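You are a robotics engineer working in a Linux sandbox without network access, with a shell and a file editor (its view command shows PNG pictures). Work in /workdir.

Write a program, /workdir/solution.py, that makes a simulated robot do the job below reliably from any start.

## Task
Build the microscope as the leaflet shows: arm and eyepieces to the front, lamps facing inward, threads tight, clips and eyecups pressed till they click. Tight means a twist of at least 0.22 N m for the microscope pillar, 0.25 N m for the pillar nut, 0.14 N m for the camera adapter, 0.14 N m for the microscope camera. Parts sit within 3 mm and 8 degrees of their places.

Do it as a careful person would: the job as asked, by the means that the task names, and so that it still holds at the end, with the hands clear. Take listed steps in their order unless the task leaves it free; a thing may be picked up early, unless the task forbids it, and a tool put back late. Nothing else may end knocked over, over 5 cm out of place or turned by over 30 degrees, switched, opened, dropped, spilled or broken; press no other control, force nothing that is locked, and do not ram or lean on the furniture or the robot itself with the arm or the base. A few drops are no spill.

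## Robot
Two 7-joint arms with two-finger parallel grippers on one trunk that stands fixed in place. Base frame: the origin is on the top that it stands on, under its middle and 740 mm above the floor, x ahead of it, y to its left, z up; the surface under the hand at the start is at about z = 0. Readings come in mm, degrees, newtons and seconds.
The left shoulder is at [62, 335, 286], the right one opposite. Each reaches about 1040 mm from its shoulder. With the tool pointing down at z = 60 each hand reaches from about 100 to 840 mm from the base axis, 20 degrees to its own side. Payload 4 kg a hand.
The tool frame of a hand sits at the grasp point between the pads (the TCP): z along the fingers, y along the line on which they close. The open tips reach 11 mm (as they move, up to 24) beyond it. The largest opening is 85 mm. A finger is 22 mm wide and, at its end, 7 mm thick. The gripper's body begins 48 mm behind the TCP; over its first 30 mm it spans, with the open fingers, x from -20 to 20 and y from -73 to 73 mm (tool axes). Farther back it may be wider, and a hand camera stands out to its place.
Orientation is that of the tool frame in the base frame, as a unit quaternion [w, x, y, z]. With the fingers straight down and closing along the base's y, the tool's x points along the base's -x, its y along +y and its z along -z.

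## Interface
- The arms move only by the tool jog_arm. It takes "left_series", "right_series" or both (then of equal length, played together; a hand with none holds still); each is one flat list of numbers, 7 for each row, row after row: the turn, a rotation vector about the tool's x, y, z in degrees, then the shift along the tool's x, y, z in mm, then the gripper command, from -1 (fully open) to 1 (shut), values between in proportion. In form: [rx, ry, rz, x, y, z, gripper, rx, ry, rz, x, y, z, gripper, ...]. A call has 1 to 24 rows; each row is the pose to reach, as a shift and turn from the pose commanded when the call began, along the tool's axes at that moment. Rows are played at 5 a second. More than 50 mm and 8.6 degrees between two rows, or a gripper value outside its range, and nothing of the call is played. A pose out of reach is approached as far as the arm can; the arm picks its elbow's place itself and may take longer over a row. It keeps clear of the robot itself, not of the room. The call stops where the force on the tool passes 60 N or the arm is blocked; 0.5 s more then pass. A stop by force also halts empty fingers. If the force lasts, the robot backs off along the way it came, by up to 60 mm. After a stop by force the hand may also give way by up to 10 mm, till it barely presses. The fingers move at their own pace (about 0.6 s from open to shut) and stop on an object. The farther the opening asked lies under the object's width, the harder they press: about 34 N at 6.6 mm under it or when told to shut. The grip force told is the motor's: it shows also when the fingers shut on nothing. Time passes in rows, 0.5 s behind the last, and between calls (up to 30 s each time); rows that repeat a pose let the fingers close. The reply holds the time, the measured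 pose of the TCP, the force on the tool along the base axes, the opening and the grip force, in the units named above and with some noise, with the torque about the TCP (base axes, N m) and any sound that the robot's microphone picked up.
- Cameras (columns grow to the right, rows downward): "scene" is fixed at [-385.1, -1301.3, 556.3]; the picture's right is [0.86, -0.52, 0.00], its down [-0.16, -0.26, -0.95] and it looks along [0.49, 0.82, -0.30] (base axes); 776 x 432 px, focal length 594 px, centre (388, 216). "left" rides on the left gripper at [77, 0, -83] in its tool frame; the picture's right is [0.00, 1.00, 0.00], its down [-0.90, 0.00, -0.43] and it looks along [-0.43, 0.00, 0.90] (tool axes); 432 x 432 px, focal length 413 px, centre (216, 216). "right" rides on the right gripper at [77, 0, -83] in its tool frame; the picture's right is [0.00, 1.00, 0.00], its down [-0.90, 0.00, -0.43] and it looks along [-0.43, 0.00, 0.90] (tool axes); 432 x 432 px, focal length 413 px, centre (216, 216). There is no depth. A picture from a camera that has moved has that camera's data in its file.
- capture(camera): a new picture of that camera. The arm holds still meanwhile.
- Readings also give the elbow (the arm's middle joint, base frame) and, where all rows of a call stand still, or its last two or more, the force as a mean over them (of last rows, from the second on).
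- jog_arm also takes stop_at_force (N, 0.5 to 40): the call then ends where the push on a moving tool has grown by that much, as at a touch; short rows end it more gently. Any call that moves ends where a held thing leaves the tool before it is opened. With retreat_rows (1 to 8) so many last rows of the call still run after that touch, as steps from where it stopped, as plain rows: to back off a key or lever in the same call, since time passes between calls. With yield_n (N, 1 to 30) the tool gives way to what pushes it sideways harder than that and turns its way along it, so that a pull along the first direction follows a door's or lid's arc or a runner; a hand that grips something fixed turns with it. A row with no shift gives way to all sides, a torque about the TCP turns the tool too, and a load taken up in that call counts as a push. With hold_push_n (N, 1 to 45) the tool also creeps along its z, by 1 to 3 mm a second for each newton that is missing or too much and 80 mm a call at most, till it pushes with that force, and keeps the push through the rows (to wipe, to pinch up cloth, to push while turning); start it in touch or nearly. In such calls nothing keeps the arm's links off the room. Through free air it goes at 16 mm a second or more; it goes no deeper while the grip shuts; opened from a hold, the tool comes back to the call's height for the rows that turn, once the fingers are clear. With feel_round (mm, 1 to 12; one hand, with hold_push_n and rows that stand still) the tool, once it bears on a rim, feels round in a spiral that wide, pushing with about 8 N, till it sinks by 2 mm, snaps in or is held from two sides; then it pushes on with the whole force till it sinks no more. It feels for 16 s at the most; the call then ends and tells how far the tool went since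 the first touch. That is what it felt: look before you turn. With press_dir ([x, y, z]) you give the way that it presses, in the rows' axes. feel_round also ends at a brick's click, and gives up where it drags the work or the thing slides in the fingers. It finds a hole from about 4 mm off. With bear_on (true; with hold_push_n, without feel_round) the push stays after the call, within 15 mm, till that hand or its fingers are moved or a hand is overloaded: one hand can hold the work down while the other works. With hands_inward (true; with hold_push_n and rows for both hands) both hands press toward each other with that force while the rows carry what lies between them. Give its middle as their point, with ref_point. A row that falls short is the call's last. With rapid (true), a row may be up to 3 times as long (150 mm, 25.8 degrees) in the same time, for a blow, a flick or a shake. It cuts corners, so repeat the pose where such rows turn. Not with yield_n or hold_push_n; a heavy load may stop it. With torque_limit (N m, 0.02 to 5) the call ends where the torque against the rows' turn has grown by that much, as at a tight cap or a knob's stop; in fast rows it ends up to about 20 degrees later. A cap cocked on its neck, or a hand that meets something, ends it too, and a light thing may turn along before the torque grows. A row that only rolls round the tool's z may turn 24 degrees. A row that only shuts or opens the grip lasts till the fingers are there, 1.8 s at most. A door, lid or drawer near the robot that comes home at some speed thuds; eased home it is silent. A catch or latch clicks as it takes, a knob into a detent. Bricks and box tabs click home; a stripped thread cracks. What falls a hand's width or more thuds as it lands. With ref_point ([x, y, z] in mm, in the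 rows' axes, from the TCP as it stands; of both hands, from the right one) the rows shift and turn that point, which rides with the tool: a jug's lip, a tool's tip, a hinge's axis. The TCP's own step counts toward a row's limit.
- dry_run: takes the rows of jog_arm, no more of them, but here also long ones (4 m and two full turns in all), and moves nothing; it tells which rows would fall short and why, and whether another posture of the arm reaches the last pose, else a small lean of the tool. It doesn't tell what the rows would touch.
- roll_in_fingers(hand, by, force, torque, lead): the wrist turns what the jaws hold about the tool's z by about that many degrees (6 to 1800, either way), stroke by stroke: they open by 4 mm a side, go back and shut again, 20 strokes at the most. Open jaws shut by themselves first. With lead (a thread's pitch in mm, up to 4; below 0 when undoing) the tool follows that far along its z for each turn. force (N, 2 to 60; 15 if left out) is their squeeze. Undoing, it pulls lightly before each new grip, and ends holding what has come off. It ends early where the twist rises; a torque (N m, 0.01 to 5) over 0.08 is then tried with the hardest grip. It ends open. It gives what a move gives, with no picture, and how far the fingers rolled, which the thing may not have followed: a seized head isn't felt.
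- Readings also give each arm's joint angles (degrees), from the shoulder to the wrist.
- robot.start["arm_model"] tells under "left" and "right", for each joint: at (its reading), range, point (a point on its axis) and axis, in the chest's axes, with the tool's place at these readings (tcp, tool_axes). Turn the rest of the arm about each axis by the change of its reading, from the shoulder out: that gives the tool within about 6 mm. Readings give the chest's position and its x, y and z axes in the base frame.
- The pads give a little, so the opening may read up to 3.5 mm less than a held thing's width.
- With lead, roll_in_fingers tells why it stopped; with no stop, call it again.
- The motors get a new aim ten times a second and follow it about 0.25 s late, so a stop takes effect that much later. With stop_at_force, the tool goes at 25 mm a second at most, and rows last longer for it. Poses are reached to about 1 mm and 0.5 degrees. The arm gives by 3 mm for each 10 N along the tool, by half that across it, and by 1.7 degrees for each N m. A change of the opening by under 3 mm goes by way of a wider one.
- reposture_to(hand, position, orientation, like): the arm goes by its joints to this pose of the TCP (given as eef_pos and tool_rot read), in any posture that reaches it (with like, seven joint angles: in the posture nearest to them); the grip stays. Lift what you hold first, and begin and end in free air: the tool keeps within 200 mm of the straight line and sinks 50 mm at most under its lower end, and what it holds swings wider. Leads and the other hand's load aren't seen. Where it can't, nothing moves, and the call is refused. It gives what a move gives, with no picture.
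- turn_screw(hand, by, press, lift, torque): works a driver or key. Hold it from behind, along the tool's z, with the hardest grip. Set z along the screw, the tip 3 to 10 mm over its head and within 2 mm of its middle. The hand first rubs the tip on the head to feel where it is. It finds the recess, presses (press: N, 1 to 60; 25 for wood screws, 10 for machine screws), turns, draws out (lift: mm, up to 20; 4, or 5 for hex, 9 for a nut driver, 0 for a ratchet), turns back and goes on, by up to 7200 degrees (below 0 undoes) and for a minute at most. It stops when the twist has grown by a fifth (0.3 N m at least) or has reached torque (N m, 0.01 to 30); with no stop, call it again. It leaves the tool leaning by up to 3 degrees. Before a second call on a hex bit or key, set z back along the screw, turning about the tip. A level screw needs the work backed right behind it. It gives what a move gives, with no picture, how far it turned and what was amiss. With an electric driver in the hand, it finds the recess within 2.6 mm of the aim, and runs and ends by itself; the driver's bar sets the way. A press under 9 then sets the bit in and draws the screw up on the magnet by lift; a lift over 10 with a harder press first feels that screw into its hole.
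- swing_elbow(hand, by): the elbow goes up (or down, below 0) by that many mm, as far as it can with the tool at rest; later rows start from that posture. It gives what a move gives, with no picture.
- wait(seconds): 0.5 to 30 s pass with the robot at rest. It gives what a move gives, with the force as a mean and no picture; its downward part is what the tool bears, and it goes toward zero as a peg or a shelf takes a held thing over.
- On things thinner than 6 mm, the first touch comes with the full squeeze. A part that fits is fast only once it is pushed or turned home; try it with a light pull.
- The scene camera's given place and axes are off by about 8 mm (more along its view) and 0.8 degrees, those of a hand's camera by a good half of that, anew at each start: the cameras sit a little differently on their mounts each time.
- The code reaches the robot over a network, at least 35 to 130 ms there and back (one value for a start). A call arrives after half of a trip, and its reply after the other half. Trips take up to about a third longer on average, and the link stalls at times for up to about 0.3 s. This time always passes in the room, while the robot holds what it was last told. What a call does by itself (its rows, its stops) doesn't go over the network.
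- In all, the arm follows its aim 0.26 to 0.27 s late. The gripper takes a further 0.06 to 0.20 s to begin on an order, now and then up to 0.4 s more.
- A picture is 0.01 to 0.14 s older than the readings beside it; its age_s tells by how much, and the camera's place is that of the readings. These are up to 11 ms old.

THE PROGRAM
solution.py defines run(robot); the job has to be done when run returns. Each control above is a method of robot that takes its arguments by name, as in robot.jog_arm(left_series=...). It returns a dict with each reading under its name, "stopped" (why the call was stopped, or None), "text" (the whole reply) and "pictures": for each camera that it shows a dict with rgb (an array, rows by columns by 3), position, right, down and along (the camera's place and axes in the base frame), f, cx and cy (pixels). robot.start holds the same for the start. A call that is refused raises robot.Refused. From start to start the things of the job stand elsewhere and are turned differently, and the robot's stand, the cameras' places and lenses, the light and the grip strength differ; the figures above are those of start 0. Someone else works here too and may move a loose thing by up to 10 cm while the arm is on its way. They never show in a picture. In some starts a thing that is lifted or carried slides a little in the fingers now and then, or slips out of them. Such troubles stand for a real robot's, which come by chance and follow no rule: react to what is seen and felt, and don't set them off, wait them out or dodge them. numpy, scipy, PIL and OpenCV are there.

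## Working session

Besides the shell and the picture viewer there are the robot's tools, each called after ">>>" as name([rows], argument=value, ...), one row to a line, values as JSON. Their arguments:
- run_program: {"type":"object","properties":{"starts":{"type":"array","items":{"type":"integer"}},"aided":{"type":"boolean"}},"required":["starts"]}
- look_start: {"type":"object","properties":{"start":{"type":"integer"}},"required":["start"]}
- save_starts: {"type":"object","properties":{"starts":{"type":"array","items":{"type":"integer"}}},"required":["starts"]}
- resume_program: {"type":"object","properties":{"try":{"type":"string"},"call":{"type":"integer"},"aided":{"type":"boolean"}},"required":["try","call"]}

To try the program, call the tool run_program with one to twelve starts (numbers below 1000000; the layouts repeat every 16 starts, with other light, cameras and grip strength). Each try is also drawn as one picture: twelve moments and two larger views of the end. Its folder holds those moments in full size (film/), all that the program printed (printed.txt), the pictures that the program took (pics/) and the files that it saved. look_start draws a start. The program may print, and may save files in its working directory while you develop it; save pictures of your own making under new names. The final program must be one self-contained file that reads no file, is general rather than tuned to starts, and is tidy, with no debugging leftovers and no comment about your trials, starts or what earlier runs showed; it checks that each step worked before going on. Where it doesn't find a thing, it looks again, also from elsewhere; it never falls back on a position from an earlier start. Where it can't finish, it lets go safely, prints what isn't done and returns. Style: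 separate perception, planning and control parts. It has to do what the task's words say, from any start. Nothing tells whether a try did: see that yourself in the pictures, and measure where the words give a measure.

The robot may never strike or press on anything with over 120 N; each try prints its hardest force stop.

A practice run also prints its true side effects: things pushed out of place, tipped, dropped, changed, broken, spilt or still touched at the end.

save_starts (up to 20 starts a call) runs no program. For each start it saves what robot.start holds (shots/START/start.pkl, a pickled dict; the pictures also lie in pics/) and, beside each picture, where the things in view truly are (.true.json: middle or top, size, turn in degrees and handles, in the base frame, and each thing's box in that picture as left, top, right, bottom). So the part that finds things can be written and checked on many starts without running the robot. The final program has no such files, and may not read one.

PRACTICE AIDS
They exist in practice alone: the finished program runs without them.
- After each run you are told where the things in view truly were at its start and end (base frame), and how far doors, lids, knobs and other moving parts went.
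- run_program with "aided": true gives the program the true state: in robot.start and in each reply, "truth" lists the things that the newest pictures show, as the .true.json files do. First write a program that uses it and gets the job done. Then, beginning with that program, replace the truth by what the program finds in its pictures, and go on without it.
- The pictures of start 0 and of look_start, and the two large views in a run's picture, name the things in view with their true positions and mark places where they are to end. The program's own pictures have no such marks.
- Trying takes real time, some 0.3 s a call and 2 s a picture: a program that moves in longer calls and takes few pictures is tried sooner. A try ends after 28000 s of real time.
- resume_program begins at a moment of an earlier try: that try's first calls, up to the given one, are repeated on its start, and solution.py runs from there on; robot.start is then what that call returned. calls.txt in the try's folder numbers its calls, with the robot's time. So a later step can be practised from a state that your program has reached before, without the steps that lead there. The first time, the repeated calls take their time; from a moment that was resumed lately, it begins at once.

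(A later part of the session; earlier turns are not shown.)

```bash
cd /workdir; cat src/36_finding.py
```

```text
@dataclass(eq=False)
class Part(Body):
    kind: str
    quality: float = 0.0

    @property
    def lean(self):
        return angle_between(self.pose[:3, 2], UP)

    @property
    def plumb(self):
        """Whether it stands square on what bears it, so that its height and its lean are known."""
        return self.lean < 0.5


def usual_pose(kind):
    """How a part stands when it is laid out: in its rack or on the desk."""
    return {'disc': shift(z=12), 'clip': shift(z=6.3), 'lamp': shift(z=3.3) @ turn('y', 3)}.get(kind, np.eye(4))


@lru_cache(maxsize=None)
def resting_poses(kind):
    """The ways in which a part may lie on a flat surface."""
    mesh, poses = MESHES[kind], []
    sideways = [(1, 0, 0)] if SYMMETRY[kind] < 360 else [(0, 1, 0), (0, -1, 0), (1, 0, 0), (-1, 0, 0)]
    for down in [(0, 0, -1), *sideways, (0, 0, 1)]:
        pose = mesh.toppled(np.array(down, float))
        if all(angle_between(pose[2, :3], known[2, :3]) > 20 for known in poses):
            poses.append(shift(-pose[0, 3], -pose[1, 3]) @ pose)
    return poses[:{'base': 1, 'sleeve': 2, 'collar': 2, 'lamp': 3}.get(kind)]


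class Volume:
    """What some views show at each point of a grid over the desk: the mean likeness to each material,
    and in the last plane whether any of them sees through that point to the desk or to a known thing."""

    CELL, LAYER, LAYERS = 3.0, 5.0, 58

    def __init__(self, views, low, high, known):
        self.low = np.array(low, float)
        self.shape = tuple(np.ceil((high - self.low)[::-1] / self.CELL).astype(int))
        self.planes = np.zeros((self.LAYERS, WOOD + 1, *self.shape), np.uint8)
        self.seen = np.zeros((self.LAYERS, *self.shape), bool)
        images = []
        for view in views:
            clear, heights = view.background(known)
            likeness = np.dstack([view.likeness[..., :WOOD], np.ones_like(clear), clear])
            images.append(((likeness * 255).astype(np.uint8), heights))
        for layer, planes in enumerate(self.planes):
            z = layer * self.LAYER
            total, clear = np.zeros((*self.shape, WOOD + 1), np.uint16), planes[-1]
            for view, (image, heights) in zip(views, images):
                window, values = self.slice_of(view, cv2.copyTo(image, (heights < z + 4).astype(np.uint8)), z)
                if values is not None:
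                    total[window] += values[..., :-1]
                    clear[window] = np.maximum(clear[window], values[..., -1])
            self.seen[layer] = total[..., -1] > 200
            planes[:WOOD] = (total[..., :-1] * (255 / np.maximum(total[..., -1:], 330, dtype=np.float32))).transpose(2, 0, 1)

    def slice_of(self, view, image, z):
        """The window of the grid that a view covers at a height, and what its image holds there."""
        corners = view.on_plane([[0, 0], [0, 1], [1, 0], [1, 1]] * view.size, z)[:, :2]
        cells = np.clip((corners - self.low) / self.CELL, 0, self.shape[::-1]).astype(int)
        (left, top), (right, bottom) = cells.min(0), cells.max(0)
        if left == right or top == bottom or view.eye[2] < z + 40:
            return None, None
        origin = np.r_[self.low + self.CELL * np.array([left, top]), z]
        lens = np.array([[view.focal, 0, view.centre[0]], [0, view.focal, view.centre[1]], [0, 0, 1]])
        warp = lens @ view.pose[:3, :3].T @ np.c_[self.CELL * np.eye(3)[:, :2], origin - view.eye]
        values = cv2.warpPerspective(image, warp, (int(right - left), int(bottom - top)),
                                     flags=cv2.INTER_LINEAR | cv2.WARP_INVERSE_MAP)
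        return np.s_[top:bottom, left:right], values

    def places(self, mask):
        return self.low + self.CELL * np.argwhere(mask)[:, ::-1]

    def footprints(self, bodies, margin=0):
        """The cells under some bodies."""
        mask = np.zeros(self.shape, np.uint8)
        for body in bodies:
            cells = np.rint((body.cloud[:, :2] - self.low) / self.CELL).astype(np.int32)
            cv2.fillConvexPoly(mask, cv2.convexHull(cells), 1)
        return cv2.distanceTransform(1 - mask, cv2.DIST_L2, 3) * self.CELL <= margin

    def mean_over(self, points, channel=-1):
        """For each place of the grid, the mean of a plane at points that lie so far from it."""
        cells = np.rint(points / [self.CELL, self.CELL, self.LAYER]).astype(int)
        rows, columns = self.shape
        total = np.zeros(self.shape, np.uint16)
        for u, v, layer in cells:
            if abs(u) < columns and abs(v) < rows and layer < self.LAYERS:
                total[max(-v, 0):rows - max(v, 0), max(-u, 0):columns - max(u, 0)] += \
                    self.planes[layer, channel, max(v, 0):rows - max(-v, 0), max(u, 0):columns - max(-u, 0)]
        return total * np.float32(1 / 255 / len(points))

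    def candidates(self, kind, rest, allowed, count=15):
        """The likeliest poses on the allowed cells, with their scores, of a part that lies as in the given pose."""
        patches, shell, core = probes(MESHES[kind], rest)
        strictness = np.clip(120 / (np.ptp(shell[:, 2]) + 5), 1, 6)     # a tall part hides what is round it
        period = SYMMETRY[kind] if rest[2, 2] ** 2 > 0.999 else 360
        yaws = np.linspace(0, period, int(np.radians(period) * np.abs(shell[:, :2]).max() / 7) + 1, endpoint=False)
        best, best_yaw = np.zeros((2, 2, *self.shape), np.float32)
        for yaw in yaws:
            turned, half = turn('z', yaw), int(yaw // 180)
            score = self.mean_over(apply(turned, shell)) ** strictness * (1 - 0.8 * self.mean_over(apply(turned, core)))
            for material, points in patches:
                score *= self.mean_over(apply(turned, points), material) ** (1 / len(patches))
            best_yaw[half, score > best[half]] = yaw
            best[half] = np.maximum(best[half], score * allowed)
        found = []
        while len(found) < count and best.max() > 0.03:
            half, v, u = peak = np.unravel_index(best.argmax(), best.shape)
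            found.append((best[peak], shift(*self.low + self.CELL * np.array([u, v])) @ turn('z', best_yaw[peak]) @ rest))
            cv2.circle(best[half], (int(u), int(v)), 5, 0, -1)
        return found

    def clutter(self, known):
        """Points on the things that aren't known, as high as they may be, and all places that they cover."""
        solid = np.logical_and.accumulate((self.planes[:, -1] < 128) | ~self.seen)
        covered = solid[0] & self.seen[0] & ~self.footprints(known, 12)
        bulky = cv2.morphologyEx(covered.astype(np.uint8), cv2.MORPH_OPEN, np.ones((4, 4), np.uint8))
        heights = cv2.dilate((solid.sum(0) * bulky).astype(np.uint8), np.ones((2, 2), np.uint8)) * self.LAYER
        lowest = cv2.erode(heights, np.ones((7, 7), np.uint8))
        sparse = np.zeros(self.shape, bool)
        sparse[::3, ::3] = True
        layers = [np.insert(self.places(sparse & (heights >= z) & (lowest < z + 10)), 2, z, axis=1)
                  for z in np.arange(10, self.LAYERS * self.LAYER + 1, 10)]
        return np.vstack(layers), self.places(covered | ~self.seen[0])


def probes(mesh, pose):
    """Patches of points on the top of a solid with their materials, points in the air round it, and points in it."""
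    points, faces = mesh.scatter(2000)
    points, normals = apply(pose, points), mesh.normals[faces] @ pose[:3, :3].T
    materials, plan = mesh.materials[faces], cKDTree(points[:, :2])
    cover = np.array([points[close, 2].max() for close in plan.query_ball_point(points[:, :2], 2)])
    order = np.argsort(-points[:, 2])
    highest = order[np.unique(np.floor(points[order, :2] / 2), axis=0, return_index=True)[1]]
    top = np.isin(np.arange(len(points)), highest) & (normals[:, 2] > -0.1) & (cover < points[:, 2] + 4)
    upper = points[:, 2] > points[top, 2].max() - 25
    patches = [(material, points[top & (materials == material) & (upper == high)])
               for material in set(materials) for high in (True, False)]
    patches = [(material, thinned(patch, 30)) for material, patch in patches if len(patch) > 0.08 * top.sum()]
    free = np.all([plan.query((points + distance * normals)[:, :2])[0] > 3.5 for distance in (5.5, 25)], axis=0)
    shell = points + 5.5 * normals
    return patches, thinned(shell[free & (shell[:, 2] > points[:, 2].min())], 70), thinned(points[top] - 2 * UP, 30)


def thinned(items, count):
    return items[np.random.default_rng(0).permutation(len(items))[:count]]


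def pixel_index(pixels):
    return tuple(np.rint(pixels).astype(int).T[::-1])


def near(bodies, body, distance=200):
    """The other bodies within a distance of one."""
    return [other for other in bodies if other is not body
            and np.linalg.norm(other.middle[:2] - body.middle[:2]) < distance + other.mesh.radius]


def colour_match(body, views, known):
    """The share of a body's surface that has the right colour in the views."""
    points, faces = body.mesh.scatter(400)
    points, normals = apply(body.pose, points), body.mesh.normals[faces] @ body.pose[:3, :3].T
    right, total = 0.0, 1e-6
    for view in views:
        pixels, _ = view.project(points)
        weights = (unit(view.eye - points) * normals).sum(1) * view.inside(pixels)
        shown = np.flatnonzero(weights > 0.2)
        shown = shown[~view.hidden(points[shown], [body, *near(known, body), *view.own_parts])]
        materials = body.mesh.materials[faces[shown]]
        likeness = view.likeness[pixel_index(pixels[shown])]
        match = likeness[np.arange(len(shown)), materials]
        mirrored = np.where(materials == CHROME, likeness[:, WOOD] * (normals[shown, 2] < 0.6), 0)
        right += weights[shown] @ np.maximum(match, mirrored)
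        total += weights[shown].sum()
    return right / total


def contour_match(body, views, known):
    """The share of a body's contour that lies on edges of the views, and the share with the background beside it."""
    sums = np.full(3, 1e-6)
    for view in views:
        outline = Outline(body, view, near(known, body), 3)
        if len(outline.index):
            beside = outline.pixels + 3.5 * outline.normals
            behind = view.eye + view.rays(beside) * (outline.depths + 2 * body.mesh.radius)[:, None]
            weights = outline.weights * outline.rim * ~view.hidden(behind, [body, *view.own_parts])
            fitness = outline.nearest(np.zeros(len(weights)), 1.2)[1]
            sums += weights.sum(), weights @ fitness, weights @ view.background(known)[0][pixel_index(beside)]
    return sums[1:] / max(sums[0], 40)


def views_of(body, views, known=(), count=4):
    """The views that show a body best."""
    top = np.r_[body.middle[:2], body.cloud[:, 2].max()]

    def shows(view):
        pixel, depth = view.project(body.middle)
        return depth > 60 and view.inside(pixel, 8) and not view.hidden(top[None], view.own_parts + near(known, body))[0]

    def distance(view):
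        pixel, depth = view.project(body.middle)
        return depth * (1 + (np.abs(pixel - view.centre).max() / view.centre[0]) ** 4)

    return sorted(filter(shows, views), key=distance)[:count]


def examine(kind, pose, views, known, freedom=1.0):
    """Fits a part near a pose and judges how well it explains the views.
    The freedom tells how far its height and its lean may still be off."""
    part = Part(MESHES[kind], pose, kind)
    views, others = views_of(part, views, known), near(known, part)
    turning = 250 / part.mesh.radius if SYMMETRY[kind] or 5 < part.lean < 175 else 0
    freedom *= not part.plumb
    if kind == 'lamp' and part.lean < 10:
        others.append(Body(SOCKET, level_pose(pose)))
    for _ in range(2 if views else 0):
        fit = fit_pose(part, views, [2.5, 2.5, 1.5 * freedom, 2.5 * freedom, 2.5 * freedom, turning], others)
        moved, part.pose = gap(part.pose, fit.pose), fit.pose
        edged, free = contour_match(part, views, known)
        part.quality = np.sqrt(fit.support * edged * free * colour_match(part, views, known))
        if part.quality < 0.2 or (moved[0] < 3 and moved[1] < turning + 1):
            break
    return part


def overlap(part, other):
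    """Whether two parts claim much of the same room."""
    small, large = sorted((part.cloud, other.cloud), key=len)
    return (cKDTree(large).query(small, distance_upper_bound=3)[0] < 3).mean() > 0.4


def find_racks(parts, views):
    """The racks, found from the parts that stand in them."""
    lamps, discs, clips = ([part.pose for part in parts if part.kind == kind and part.lean < 8 and part.pose[2, 3] > least]
                           for kind, least in (('lamp', 1.5), ('disc', 8), ('clip', 5)))
    guesses = [[Body(LAMP_RACK, level_pose(lamp) @ shift(y=-y)) for lamp in lamps for y in SOCKETS],
               [Body(DISC_RACK, shift(*disc[:2, 3]) @ turn('z', heading(clip[:2, 3] - disc[:2, 3]) - heading(post)))
                for disc in discs for clip in clips for post in POSTS
                if abs(np.linalg.norm(clip[:2, 3] - disc[:2, 3]) - np.hypot(*post)) < 5]]
    racks = []
    for bodies in filter(None, guesses):
        fits = [fit_pose(body, views_of(body, views), [1, 1, 0, 0, 0, 1.5], near(parts, body), body.pose) for body in bodies]
        racks.append(Body(bodies[0].mesh, max(fits, key=lambda fit: fit.support).pose))
    return racks


class Desk:
    """What is known of the desk: the parts, loose or built, the things that stay, and the clutter."""

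    LOW, HIGH = np.array([-60, -1050]), np.array([760, 500])
    SURE, LIKELY, POSSIBLE = 0.58, 0.48, 0.36       # how well a part must explain the views

    def __init__(self, shoulders):
        self.fixtures = [Body(MAST, np.eye(4)), *(Body(PEDESTAL, shift(*shoulder[:2])) for shoulder in shoulders)]
        self.racks, self.parts, self.built = [], [], {}
        self.held = None
        self.mistakes = []
        self.clutter, self.covered = np.zeros((0, 3)), np.zeros((0, 2))

    def things(self, without=None):
        return [body for body in self.fixtures + self.racks + self.parts if body not in (without, self.held)]

    def loose(self):
        return [part for part in self.parts if part not in self.built.values() and part is not self.held]

    def missing(self):
        wanted = Counter(['base', *(step.kind for step in STEPS)])
        return wanted - Counter(part.kind for part in self.parts)

    def take_stock(self, views):
        """Finds the parts, their racks and the clutter in views of the whole desk."""
        for least in (self.SURE, self.LIKELY):
            self.search(views, self.LOW, self.HIGH, least)
        self.racks = self.racks or find_racks(self.parts, views)
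        self.search(views, self.LOW, self.HIGH, self.POSSIBLE, fallen=True)
        clutter, self.covered = Volume(views, self.LOW, self.HIGH, self.things()).clutter(self.things())
        self.clutter = clutter[clutter[:, 0] > 110]

    def search_near(self, views, place, reach):
        """Looks for the missing parts round a place."""
        low, high = np.maximum(place[:2] - reach, self.LOW), np.minimum(place[:2] + reach, self.HIGH)
        self.search(views, low, high, self.SURE)
        self.search(views, low, high, self.LIKELY if len(views) < 3 else self.POSSIBLE, fallen=True)

    def search(self, views, low, high, least, fallen=False):
        """Adds the missing parts that show between two corners of the desk."""
        missing, known = self.missing(), self.things()
        if not missing:
            return
        volume, pool = Volume(views, low, high, known), []
        for kind, count in missing.items():
            good = []
            for pose in self.guesses(volume, kind, fallen)[:40 if fallen else 8]:
                pool.append(examine(kind, pose, views, known))
                if pool[-1].quality > 0.62 and not any(overlap(pool[-1], part) for part in good):
                    good.append(pool[-1])
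                if len(good) == count and not fallen:
                    break
        for part in sorted(pool, key=lambda part: -part.quality * part.mesh.radius ** 0.1 * (1 if part.lean < 135 else 0.8)):
            rivals = near(self.loose() + [wrong for wrong in self.mistakes if wrong.kind == part.kind], part, 100)
            if (part.quality > least + 0.12 * (part.kind == 'clip') and self.missing()[part.kind]
                    and not any(overlap(part, other) for other in rivals)):
                self.parts.append(part)
                if part.kind == 'base':
                    self.built['base'] = part

    def guesses(self, volume, kind, fallen):
        """Poses at which a part may be, the likeliest first."""
        base = [self.built['base']] if 'base' in self.built else []
        on_base = volume.footprints(base)
        free = ~volume.footprints([part for part in self.things() if isinstance(part, Part) and part not in base
                                   and part.cloud[:, 2].min() < 60])
        options = [(usual_pose(kind), free & ~on_base)]
        if fallen:
            options += [(shift(z=z) @ pose, free & cells) for pose in resting_poses(kind)
                        for z, cells in ((0, ~on_base), (20, on_base)) if cells.any()]
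        found = []
        for number, (rest, allowed) in enumerate(options):
            for score, pose in volume.candidates(kind, rest, allowed):
                centre = apply(pose, MESHES[kind].mass_centre)
                raised = number and any(over(rack, centre) for rack in self.racks)
                found.append((score, shift(z=3 if raised else 0) @ pose))
        return [pose for _, pose in sorted(found, key=lambda entry: -entry[0])]

    def review(self, views, wanted=None):
        """Checks the loose parts that the views show well, and forgets those that aren't there any more."""
        for part in self.loose():
            known = self.things(without=part)
            showing = [view for view in views_of(part, views, known)
                       if part is wanted or shown_share(part, view, known) > 0.8]
            if showing:
                seen = examine(part.kind, part.pose, showing, known, freedom=0.4)
                if seen.quality < (0.33 if part is wanted else 0.2):
                    self.parts.remove(part)
                elif part is wanted or gap(seen.pose, part.pose)[0] > 3 and seen.quality > self.LIKELY:
                    part.pose, part.quality = seen.pose, seen.quality

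    def move_built(self, name, pose):
        """Notes a new pose of a built part, and of all that is built on it."""
        change = pose @ inverse(self.built[name].pose)
        moved = {name}
        for step in STEPS:
            if step.onto in moved and step.name in self.built:
                moved.add(step.name)
        for other in moved:
            self.built[other].pose = change @ self.built[other].pose

    def free_places(self, radius):
        """Places with nothing but the bare desk within a radius."""
        taken = cKDTree(np.vstack([self.covered, *(body.cloud[:, :2] for body in self.things())]))
        grid = np.mgrid[90:600:30, -800:400:30].reshape(2, -1).T.astype(float)
        return grid[taken.query(grid)[0] > radius]


def over(body, point):
    local = apply(inverse(body.pose), point)
    return (local[:2] > body.mesh.low[:2]).all() and (local[:2] < body.mesh.high[:2]).all()


def shown_share(body, view, known):
    """The share of a body that is in a view and not behind other things."""
    points = thinned(body.cloud, 60)
    return (view.inside(view.project(points)[0], 6) & ~view.hidden(points, view.own_parts + near(known, body))).mean()
```

```bash
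cd /workdir; cat src/50_planning.py src/60_control.py; cat s1.py; cat t3.py dev.py lib.py mk.sh
```

```text
# ======================================================================
# Planning
# ======================================================================

HANGING = turn('x', 180)


class Linkage:
    """What an arm reaches with its elbow up.  A posture is six numbers: the bearing,
    distance and height of the wrist from the shoulder, the tool's lean (two) and its roll."""

    NEAREST, FARTHEST = 252, 729

    def __init__(self, start, side):
        model = start['arm_model'][side]
        points, axes = np.array(model['point']), np.array(model['axis'])
        self.shoulder = np.r_[points[0, :2], points[1, 2]] + start['chest position']
        self.upper = abs((points[3] - points[1]) @ axes[2])
        self.fore = abs((points[5] - points[3]) @ axes[4])
        self.tool = abs((model['tcp'] - points[5]) @ axes[6])
        self.signs = np.sign(axes[0, 2]) * np.array([1, 0, -1, 0, -1, 0, -1]) + [0, 1, 0, 1, 0, 1, 0]

    def wrist(self, pose):
        return pose[:3, 3] - self.tool * pose[:3, 2]

    def posture(self, pose):
        x, y, z = self.wrist(pose) - self.shoulder
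        bearing = heading((x, y))
        local = turn('z', -bearing) @ pose
        lean = unit(np.array([local[1, 2], -local[0, 2]])) * angle_between(local[:3, 2], -UP)
        roll = -heading((from_twist(np.r_[0, 0, 0, -lean, 0]) @ local)[:3, 0])
        return np.r_[bearing, np.hypot(x, y), z, lean, roll]

    def pose(self, posture):
        bearing, distance, height, *lean, roll = posture
        return (shift(*self.shoulder) @ turn('z', bearing) @ shift(distance, 0, height)
                @ from_twist([0, 0, 0, *lean, 0]) @ HANGING @ turn('z', roll) @ shift(z=self.tool))

    def within_reach(self, posture):
        """The posture with the wrist drawn in or pushed out as far as it must be."""
        limits = np.sqrt(np.maximum(np.square([self.NEAREST, self.FARTHEST]) - posture[2] ** 2, 0))
        return np.r_[posture[0], np.clip(posture[1], *limits), posture[2:]]

    def joints(self, pose):
        """The joint angles (times the signs, as the arm reads them), or None where the wrist is out of reach."""
        x, y, z = self.wrist(pose) - self.shoulder
        span = np.sqrt(x * x + y * y + z * z)
        if not self.NEAREST - 3 < span < self.FARTHEST + 3:
            return None
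        elbow = np.arccos((span ** 2 - self.upper ** 2 - self.fore ** 2) / (2 * self.upper * self.fore))
        lift = np.arccos(z / span) - np.arctan2(self.fore * np.sin(elbow), self.upper + self.fore * np.cos(elbow))
        bearing, lift, elbow = heading((x, y)), np.degrees(lift), np.degrees(elbow)
        rest = turn('y', -lift - elbow) @ turn('z', -bearing) @ pose
        twist, bend = heading(rest[:2, 2]), np.degrees(np.arccos(np.clip(rest[2, 2], -1, 1)))
        roll = heading((rest[2, 0], -rest[2, 1]))
        if abs(twist) > 110:
            twist, bend, roll = wrap(twist + 180), -bend, wrap(roll + 180)
        return np.array([bearing, lift, 0, elbow, twist, bend, roll])

    def elbow(self, joints):
        return self.shoulder + apply(turn('z', joints[0]) @ turn('y', joints[1]), [0, 0, self.upper])

    def strain(self, pose):
        """How awkward a pose is; infinite where the arm doesn't reach it."""
        joints = self.joints(pose)
        if joints is None:
            return np.inf
        bearing, _, _, elbow, twist, bend, roll = joints
        if abs(bearing) > 150 or abs(bend) > 112 or abs(roll) > 160 or abs(wrap(twist + roll)) > 165:
            return np.inf
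        return (ramp(elbow, 40, 15) + ramp(elbow, 132, 143) + ramp(abs(roll), 45, 120) + ramp(bend, 25, 0) / 2
                + ramp(abs(bend), 95, 112) + ramp(abs(twist), 30, 100) + ramp(abs(bearing), 90, 140))


def ramp(value, start, end):
    """A cost that is 0 up to the start, and has grown to 1 at the end."""
    return max((value - start) / (end - start), 0) ** 2


class Room:
    """The things that a hand must keep clear of, as a cloud of points above the desk."""

    FAR = 30.0

    def __init__(self, clouds):
        self.points = np.vstack(clouds).astype(np.float32)
        self.high = self.points[self.points[:, 2] > 170]

    def clearance(self, pose, boxes, desk=True):
        """The least distance from some boxes, which ride on a pose, to the things and to the desk."""
        middles, halves = boxes.mean(2), np.ptp(boxes, axis=2) / 2
        local = (self.points - pose[:3, 3].astype(np.float32)) @ pose[:3, :3].astype(np.float32)
        low, high = boxes[..., 0].min(0) - self.FAR, boxes[..., 1].max(0) + self.FAR
        for axis in (1, 0, 2):
            local = local[(local[:, axis] > low[axis]) & (local[:, axis] < high[axis])]
        result = self.FAR
        if len(local):
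            outside = np.abs(local[:, None] - middles) - halves
            result = min(result, np.sqrt(np.square(np.maximum(outside, 0)).sum(2).min()) + min(outside.max(2).min(), 0))
        if desk:
            result = min(result, (pose[2, 3] + middles @ pose[2, :3] - halves @ np.abs(pose[2, :3])).min())
        return result

    def arm_clearance(self, linkage, pose):
        """The least distance from the links between the gripper and the elbow."""
        joints = linkage.joints(pose)
        if joints is None:
            return -np.inf
        chain = [apply(pose, [0, 0, -220]), linkage.wrist(pose), linkage.elbow(joints)]
        result = min(chain[0][2], chain[1][2])
        for a, b in zip(chain, chain[1:]):
            share = np.clip((self.high - a) @ (b - a) / ((b - a) @ (b - a)), 0, 1)
            result = np.linalg.norm(self.high - a - share[:, None] * (b - a), axis=1).min(initial=result)
        return result - 55


def grasp_pose(kind, azimuth, tilt):
    """The tool in a part's frame.  A tilted pad has its lowest corner near the part's axis."""
    grip = GRIPS[kind]
    angle = np.radians(abs(tilt))
    corner = 11 * max(1 - abs(tilt) / 40, 0)
    tip = shift(np.sign(tilt) * (corner - 11 * np.cos(angle)), 0, grip.floor + 11 * np.sin(angle))
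    return shift(grip.centre) @ turn('z', azimuth) @ tip @ turn('y', tilt) @ HANGING @ shift(z=-fingertip_reach(grip.width))


def swept_back(boxes, distance):
    """The room that some boxes take as they come in along their z."""
    boxes = boxes.copy()
    boxes[:, 2, 0] -= distance
    return boxes


def load_box(mesh, pose):
    """The bounds of a held part in the tool frame."""
    points = apply(pose, mesh.cloud)
    return np.c_[points.min(0), points.max(0)][None]


def opening_for(kind, room=6.0):
    return min(GRIPS[kind].width + 2 * room, 85)


@dataclass
class Transfer:
    """How a hand brings a part to a goal: the grasp in the part's frame, and the part's pose at the goal."""
    side: str
    grasp: np.ndarray
    goal: np.ndarray
    cost: float


STAND_OFF = 80.0      # a hand looks at a part from this far back, and comes in from there


class Planner:
    def __init__(self, linkages):
        self.linkages = linkages

    def station_cost(self, side, room, kind, part_pose, grasp, way_out, margin):
        """The cost of working at a part with a grasp: coming in open, and moving it along a way."""
        linkage = self.linkages[side]
        tool = part_pose @ grasp
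        poses = [tool, tool @ shift(z=-STAND_OFF), shift(*way_out) @ tool]
        cost = max(linkage.strain(pose) for pose in poses)
        if cost == np.inf:
            return cost
        opened, shut = hand_boxes(opening_for(kind, margin)), hand_boxes(GRIPS[kind].width)
        tips = room.clearance(tool, np.vstack([opened[:2], shut[:2]]))
        rest = room.clearance(tool, swept_back(opened[2:], STAND_OFF))
        if tips < 0.5 or rest < 2.5:
            return np.inf
        steps = int(np.linalg.norm(way_out) // 30) + 1
        rest = min(rest, *(room.clearance(shift(*way_out * k / steps) @ tool, shut[2:]) for k in range(1, steps + 1)))
        links = min(room.arm_clearance(linkage, pose) for pose in poses)
        if rest < 2.5 or links < 10:
            return np.inf
        return cost + 2 * ramp(rest, 16, 2.5) + ramp(tips, 6, 0) / 2 + ramp(links, 60, 10)

    def transfer(self, part, room, goal, depth, tilts, sides=('left', 'right')):
        """The best way to take a part and bring it to a goal, or None."""
        kind = part.kind
        grip, symmetry = GRIPS[kind], SYMMETRY[kind]
        own = Room([part.mesh.cloud])
        best = None
        for tilt, side in itertools.product(sorted(tilts, key=abs), sides):
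            fixed = abs(tilt) / 30
            if abs(tilt) > grip.most_tilt or (best and best.cost <= fixed):
                continue
            grasps = {azimuth: grasp_pose(kind, azimuth, tilt) for azimuth in grip.azimuths}
            picks = {azimuth: self.station_cost(side, room, kind, part.pose, grasp, UP * 40, 6)
                     for azimuth, grasp in grasps.items()
                     if own.clearance(grasp, hand_boxes(grip.width)[4:], desk=False) > -1.5}
            if min(picks.values(), default=np.inf) == np.inf:
                continue
            places = {azimuth: self.station_cost(side, room, kind, goal, grasps[azimuth], goal[:3, 2] * (depth + 15), 4)
                      for azimuth in picks}
            for first, second in itertools.product(picks, places):
                cost = fixed + picks[first] + places[second]
                if (symmetry == 0 or (second - first) % symmetry == 0) and cost < (best.cost if best else np.inf):
                    best = Transfer(side, grasps[first], goal @ turn('z', second - first), cost)
        return best

    def route(self, side, room, start, goal, boxes):
        """Poses from the start to the goal that pass over the things in between, or None."""
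        linkage = self.linkages[side]
        ends = linkage.posture(start), linkage.posture(goal)
        wanted = min(25, room.clearance(start, boxes) - 2, room.clearance(goal, boxes) - 2)
        top = max(start[2, 3], goal[2, 3])
        for height in (None, *np.arange(top, 620, 45)):
            stations = list(ends)
            if height is not None:
                stations[1:1] = [end + np.r_[0, 0, height - pose[2, 3], 0, 0, 0] for end, pose in zip(ends, (start, goal))]
            poses = [start]
            for a, b in zip(stations, stations[1:]):
                size = np.abs(b - a) * [0.017 * max(a[1], b[1]), 1, 1, 6, 6, 2]
                for share in np.linspace(0, 1, int(np.linalg.norm(size) // 20) + 2)[1:]:
                    poses.append(linkage.pose(linkage.within_reach(a + (b - a) * share)))
            poses[-1] = goal
            if all(room.clearance(pose, boxes) > wanted and room.arm_clearance(linkage, pose) > min(wanted, 10)
                   for pose in poses[1:-1]):
                return poses
        return None


# ======================================================================
# Control
# ======================================================================

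class Trouble(Exception):
    """Something didn't go as planned."""


def paced(poses, stride, swing):
    """Poses along a path, one for each row, that start and end gently."""
    costs = [max(distance / stride, angle / swing) for distance, angle in map(gap, poses, poses[1:])]
    marks = np.r_[0, np.cumsum(costs)] + 1e-9 * np.arange(len(poses))
    count = int(np.ceil(marks[-1] + (1.2 if marks[-1] > 1 else 0)))
    paces = np.minimum(np.minimum(np.arange(count), np.arange(count)[::-1]) * 0.6 + 0.4, 1)
    places = np.interp(np.cumsum(paces) / paces.sum() * marks[-1], marks, np.arange(len(poses)))
    return [between(poses[i], poses[i + 1], place - i) for place in places for i in [min(int(place), len(poses) - 2)]]


class Hand:
    """An arm with its gripper and its camera."""

    def __init__(self, robot, readings, side):
        self.robot, self.readings, self.side = robot, readings, side
        self.linkage = Linkage(robot.start, side)
        self.command = -1.0
        self.mount_error = np.eye(4)

    def read(self, name):
        return np.array(self.readings[f'{self.side}_{name}'], float)

    @property
    def pose(self):
        return make_pose(Rotation.from_quat(np.roll(self.read('tool_rot'), -1)).as_matrix(), self.read('eef_pos'))

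    @property
    def width(self):
        return float(self.read('width'))

    def call(self, control, **arguments):
        reply = getattr(self.robot, control)(**arguments)
        self.readings.update(reply)
        return reply

    def jog(self, moves, **options):
        """Plays moves given in the tool's frame; returns why they stopped, or None."""
        rows = [float(value) for move in moves for value in (*np.roll(to_twist(move), 3), self.command)]
        return self.call('jog_arm', **{f'{self.side}_series': rows}, **options)['stopped']

    def follow(self, poses, stride=46.0, swing=8.0, **options):
        rows, origin = paced(poses, stride, swing), poses[0]
        for first in range(0, len(rows), 21):
            chunk = rows[first:first + 21]
            stopped = self.jog([inverse(origin) @ pose for pose in chunk], **options)
            if stopped:
                return stopped
            origin = chunk[-1]
        return None

    def glide(self, goal, stride=46.0, **options):
        return self.follow([self.pose, goal], stride, **options)

    def slide(self, vector, stride=46.0, **options):
        """Moves by a vector given in the base frame."""
        return self.glide(shift(*vector) @ self.pose, stride, **options)

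    def rest(self, seconds=0.5):
        """Waits, and returns the mean force on the tool."""
        self.call('wait', seconds=seconds)
        return self.read('mean force')

    def settle(self, goal, tolerance=0.4):
        """Trims the pose till it is at the goal."""
        self.rest()
        for _ in range(4):
            distance, angle = gap(self.pose, goal)
            if distance < tolerance and angle < 0.3:
                break
            self.glide(goal)

    def set_opening(self, width):
        self.command = float(np.clip(1 - width / 42.5, -1, 1))
        self.jog([np.eye(4)] * 2)

    def look(self, load=()):
        for _ in range(4):
            before = self.pose
            self.rest()
            if gap(before, self.pose)[0] < 0.5:
                break
        picture = self.robot.capture(camera=self.side)['pictures'][self.side]
        fingers = Body(Mesh([block(*box, DARK) for box in finger_boxes(self.width)]), self.pose)
        return View(picture, self.side, self.mount_error, [fingers, *load])

    def reposture(self, goal):
        rotation = np.roll(Rotation.from_matrix(goal[:3, :3]).as_quat(), 1)
        self.call('reposture_to', hand=self.side, position=goal[:3, 3].tolist(), orientation=rotation.tolist(),
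                  like=(self.linkage.joints(goal) * self.linkage.signs).tolist())
import pickle
np.set_printoptions(precision=1,suppress=True,linewidth=160)
def camera_pose(target, distance, azimuth, slant):
    return shift(*target) @ turn('z', azimuth) @ turn('y', slant) @ shift(z=distance) @ HANGING @ turn('z', 90)
def run(robot):
    rd=dict(robot.start); H={k:Hand(robot,rd,k) for k in('left','right')}
    pl=Planner({k:h.linkage for k,h in H.items()}); room=Room([np.array([[0,0,0.]])])
    park={'left':[35,330,400,0,0,0],'right':[-80,400,380,0,0,0]}
    out=[]; mount={}
    for k,h in H.items():
        mount[k]=inverse(h.pose)@View(robot.start['pictures'][k],k).told
        h.slide([0,0,390-h.pose[2,3]])
    for k in('right','left'):
        try: H[k].reposture(H[k].linkage.pose(park[k]))
        except robot.Refused as e: print('REFUSED',k,e)
        print(k,H[k].read('joint angles'),rd['time'])
    def travel(k,goal):
        h=H[k]; st=h.follow(pl.route(k,room,h.pose,goal,hand_boxes(85)))
        d=gap(h.pose,goal); e=np.linalg.norm(h.read('elbow')-h.linkage.elbow(h.linkage.joints(goal)))
        if st or d[0]>8 or e>60: print('travel',k,st,np.array(d),round(e),h.read('joint angles').round(),[l[:150] for l in rd['text'].split('\n') if 'short' in l])
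        if e>60: h.call('swing_elbow',hand=k,by=300)
    for k,ys in (('left',(290,100,-90)),('right',(-850,-660,-470,-280))):
        h=H[k]; h.set_opening(0); print('grip',k,h.read('finger_force'),h.width); h.command=-1.
        for r,y in enumerate(ys):
            cols=[(130,22,-45),(330,10,0),(530,0,45)][::1 if r%2==0 else -1]
            for x,slant,roll in cols:
                b=heading(np.array([x,y])-h.linkage.shoulder[:2])
                c=[]
                for dr in (0,-20,20,-45,45,-70,70):
                    for dist in (470,430):
                        T=camera_pose([x,y,0],dist,b+roll*(1 if r%2 else -1)+dr,slant)@inverse(mount[k])
                        c.append((h.linkage.strain(T)+abs(dr)/100+(470-dist)/200,T))
                cost,T=min(c,key=lambda a:a[0])
                if cost>2: print('skip',x,y,cost); continue
                travel(k,T); v=h.look()
                out.append(dict(side=k,rgb=v.rgb,told=v.told,pose=v.told,f=v.focal,hand=h.pose,width=h.width,joints=h.read('joint angles'),elbow=h.read('elbow')))
        travel(k,h.linkage.pose(park[k]))
    pickle.dump(dict(views=out,start={k:v for k,v in robot.start.items()}),open('survey.pkl','wb')); print('t',rd['time'])
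exec(open('/workdir/dev.py').read())
for n in map(int,sys.argv[1:]):
    V,s=calibrated(n); T=truth(n); t=time.time()
    D=Desk([Linkage(s,k).shoulder for k in('left','right')]); D.take_stock(V); F=D.parts
    def tag(q):
        nr=min(T,key=lambda e:np.linalg.norm(q.middle[:2]-e[1][:2])); d=np.linalg.norm(q.middle[:2]-nr[1][:2])
        return '%s %.2f'%(q.kind,q.quality)+(' L%d z%.1f'%(q.lean,q.pose[2,3]) if q.lean>5 else '')+((('' if d<3 else ' d%d'%d) if nr[0]==q.kind else ' ON-'+nr[0]) if d<30 else ' (%d,%d)'%tuple(q.middle[:2]))
    print(n,'%.0fs'%(time.time()-t),list(D.missing()),len(D.racks),len(D.clutter),' | '.join(tag(q) for q in F if q.quality<.48 or 'ON-' in tag(q) or ' d' in tag(q) or ' L' in tag(q)))
    pickle.dump(dict(parts=[(q.kind,q.pose,q.quality) for q in F],racks=[(r.mesh is LAMP_RACK,r.pose) for r in D.racks],clutter=D.clutter,covered=D.covered),open(f'/workdir/tmp/desk_{n}.pkl','wb'))
exec(open('/workdir/lib.py').read())
import json,os
RUNS=sorted([os.path.basename(p) for p in glob.glob('/workdir/runs/02[78]_start*')],key=lambda r:int(r.split('start')[1])%16)
def load_survey(run):
    d=pickle.load(open(f'/workdir/runs/{run}/survey.pkl','rb')); out=[]
    for q in d['views']:
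        T=q['told']; v=View(dict(rgb=q['rgb'],position=T[:3,3],right=T[:3,0],down=T[:3,1],along=T[:3,2],f=q["f"],cx=216,cy=216),q["side"])
        v.own_parts=[Body(Mesh([block(*b,DARK) for b in finger_boxes(q['width'])]),q['hand'])]; v.side=q['side']; v.d=q; out.append(v)
    return out,d['start']
NAMES={'microscope base':'base','stage disc':'disc','stage clip':'clip','side lamp':'lamp','microscope pillar':'pillar','riser sleeve':'sleeve','focus arm':'arm','pillar collar':'collar','pillar nut':'nut','zoom body':'zoom','viewing head':'head','relay lens':'relay','camera adapter':'adapter','microscope camera':'camera','eyepiece':'eyepiece','eyecup':'eyecup'}
def truth(n):
    out=[]
    for f in glob.glob(f'/workdir/shots/{n%16}/pics/*.true.json'):
        T=json.load(open(f)); T=T['things'] if isinstance(T,dict) else T
        for t in T:
            e=(NAMES.get(t['name'],t['name']),tuple(t['centre']))
            if e not in out: out.append(e)
    return out
def calibrated(n):
    r=RUNS[n]; V,s=load_survey(r); f=f'/workdir/tmp/cal_{r}.pkl'
    if not os.path.exists(f): calibrate(V,{'left':np.eye(4),'right':np.eye(4)}); pickle.dump([v.pose for v in V],open(f,'wb'))
    for v,p in zip(V,pickle.load(open(f,'rb'))): v.pose=p
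    return V,s
def fixtures(s): return [Body(PEDESTAL,shift(*Linkage(s,k).shoulder[:2])) for k in('left','right')]+[Body(MAST,np.eye(4))]
def ortho(v,c,r=70,z=0,size=260):
    g=np.linspace(r,-r,size); X,Y=np.meshgrid(g,g,indexing='ij')
    px=v.project(np.stack([X+c[0],Y+c[1],0*X+z],-1))[0].astype(np.float32)
    return (255*(cv2.remap(v.rgb[...,::-1].copy(),px[...,0],px[...,1],cv2.INTER_CUBIC)/255)**.8).astype(np.uint8)
import glob,pickle,time,sys
for _f in sorted(glob.glob('/workdir/src/*.py')): exec(compile(open(_f).read(),_f,'exec'))
np.set_printoptions(precision=2,suppress=True,linewidth=160)
def loadv(f,width=None):
    d=pickle.load(open(f,'rb')); T=d['told']
    v=View(dict(rgb=d['rgb'],position=T[:3,3],right=T[:3,0],down=T[:3,1],along=T[:3,2],f=d['f'],cx=d['rgb'].shape[1]/2,cy=d['rgb'].shape[0]/2),d.get('side')); v.pose=d['pose']; v.d=d
    if d.get('hand') is not None and d.get('width') is not None: v.own_parts=[Body(Mesh([block(*b,DARK) for b in finger_boxes(d['width'])]),d['hand'])]
    return v
def draw(body,v,others=(),size=340,pad=12):
    o=Outline(body,v,others)
    if not len(o.index): return np.zeros((size,size,3),np.uint8)
    c=(o.pixels.min(0)+o.pixels.max(0))/2; r=np.ptp(o.pixels,axis=0).max()/2+pad; k=size/2/r
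    im=cv2.warpAffine(v.rgb[...,::-1].copy(),np.array([[k,0,size/2-k*c[0]],[0,k,size/2-k*c[1]]]),(size,size),flags=cv2.INTER_CUBIC)
    im=(255*(im/255)**.75).astype(np.uint8)
    pl,f=o.nearest(np.zeros(len(o.index)),1.0)
    for p,ff in zip((o.pixels-c)*k+size/2,f): cv2.circle(im,(int(p[0]*16),int(p[1]*16)),14,(0,255,0) if ff>.3 else (0,0,255),-1,cv2.LINE_AA,4)
    return im
def sheet(ims,out='/workdir/tmp/a.png',cols=5):
    ims=list(ims)
    while len(ims)%cols: ims.append(ims[0]*0)
    cv2.imwrite(out,np.vstack([np.hstack(ims[i:i+cols]) for i in range(0,len(ims),cols)]))
#!/bin/bash
cat src/*.py "$@" > solution.py
```

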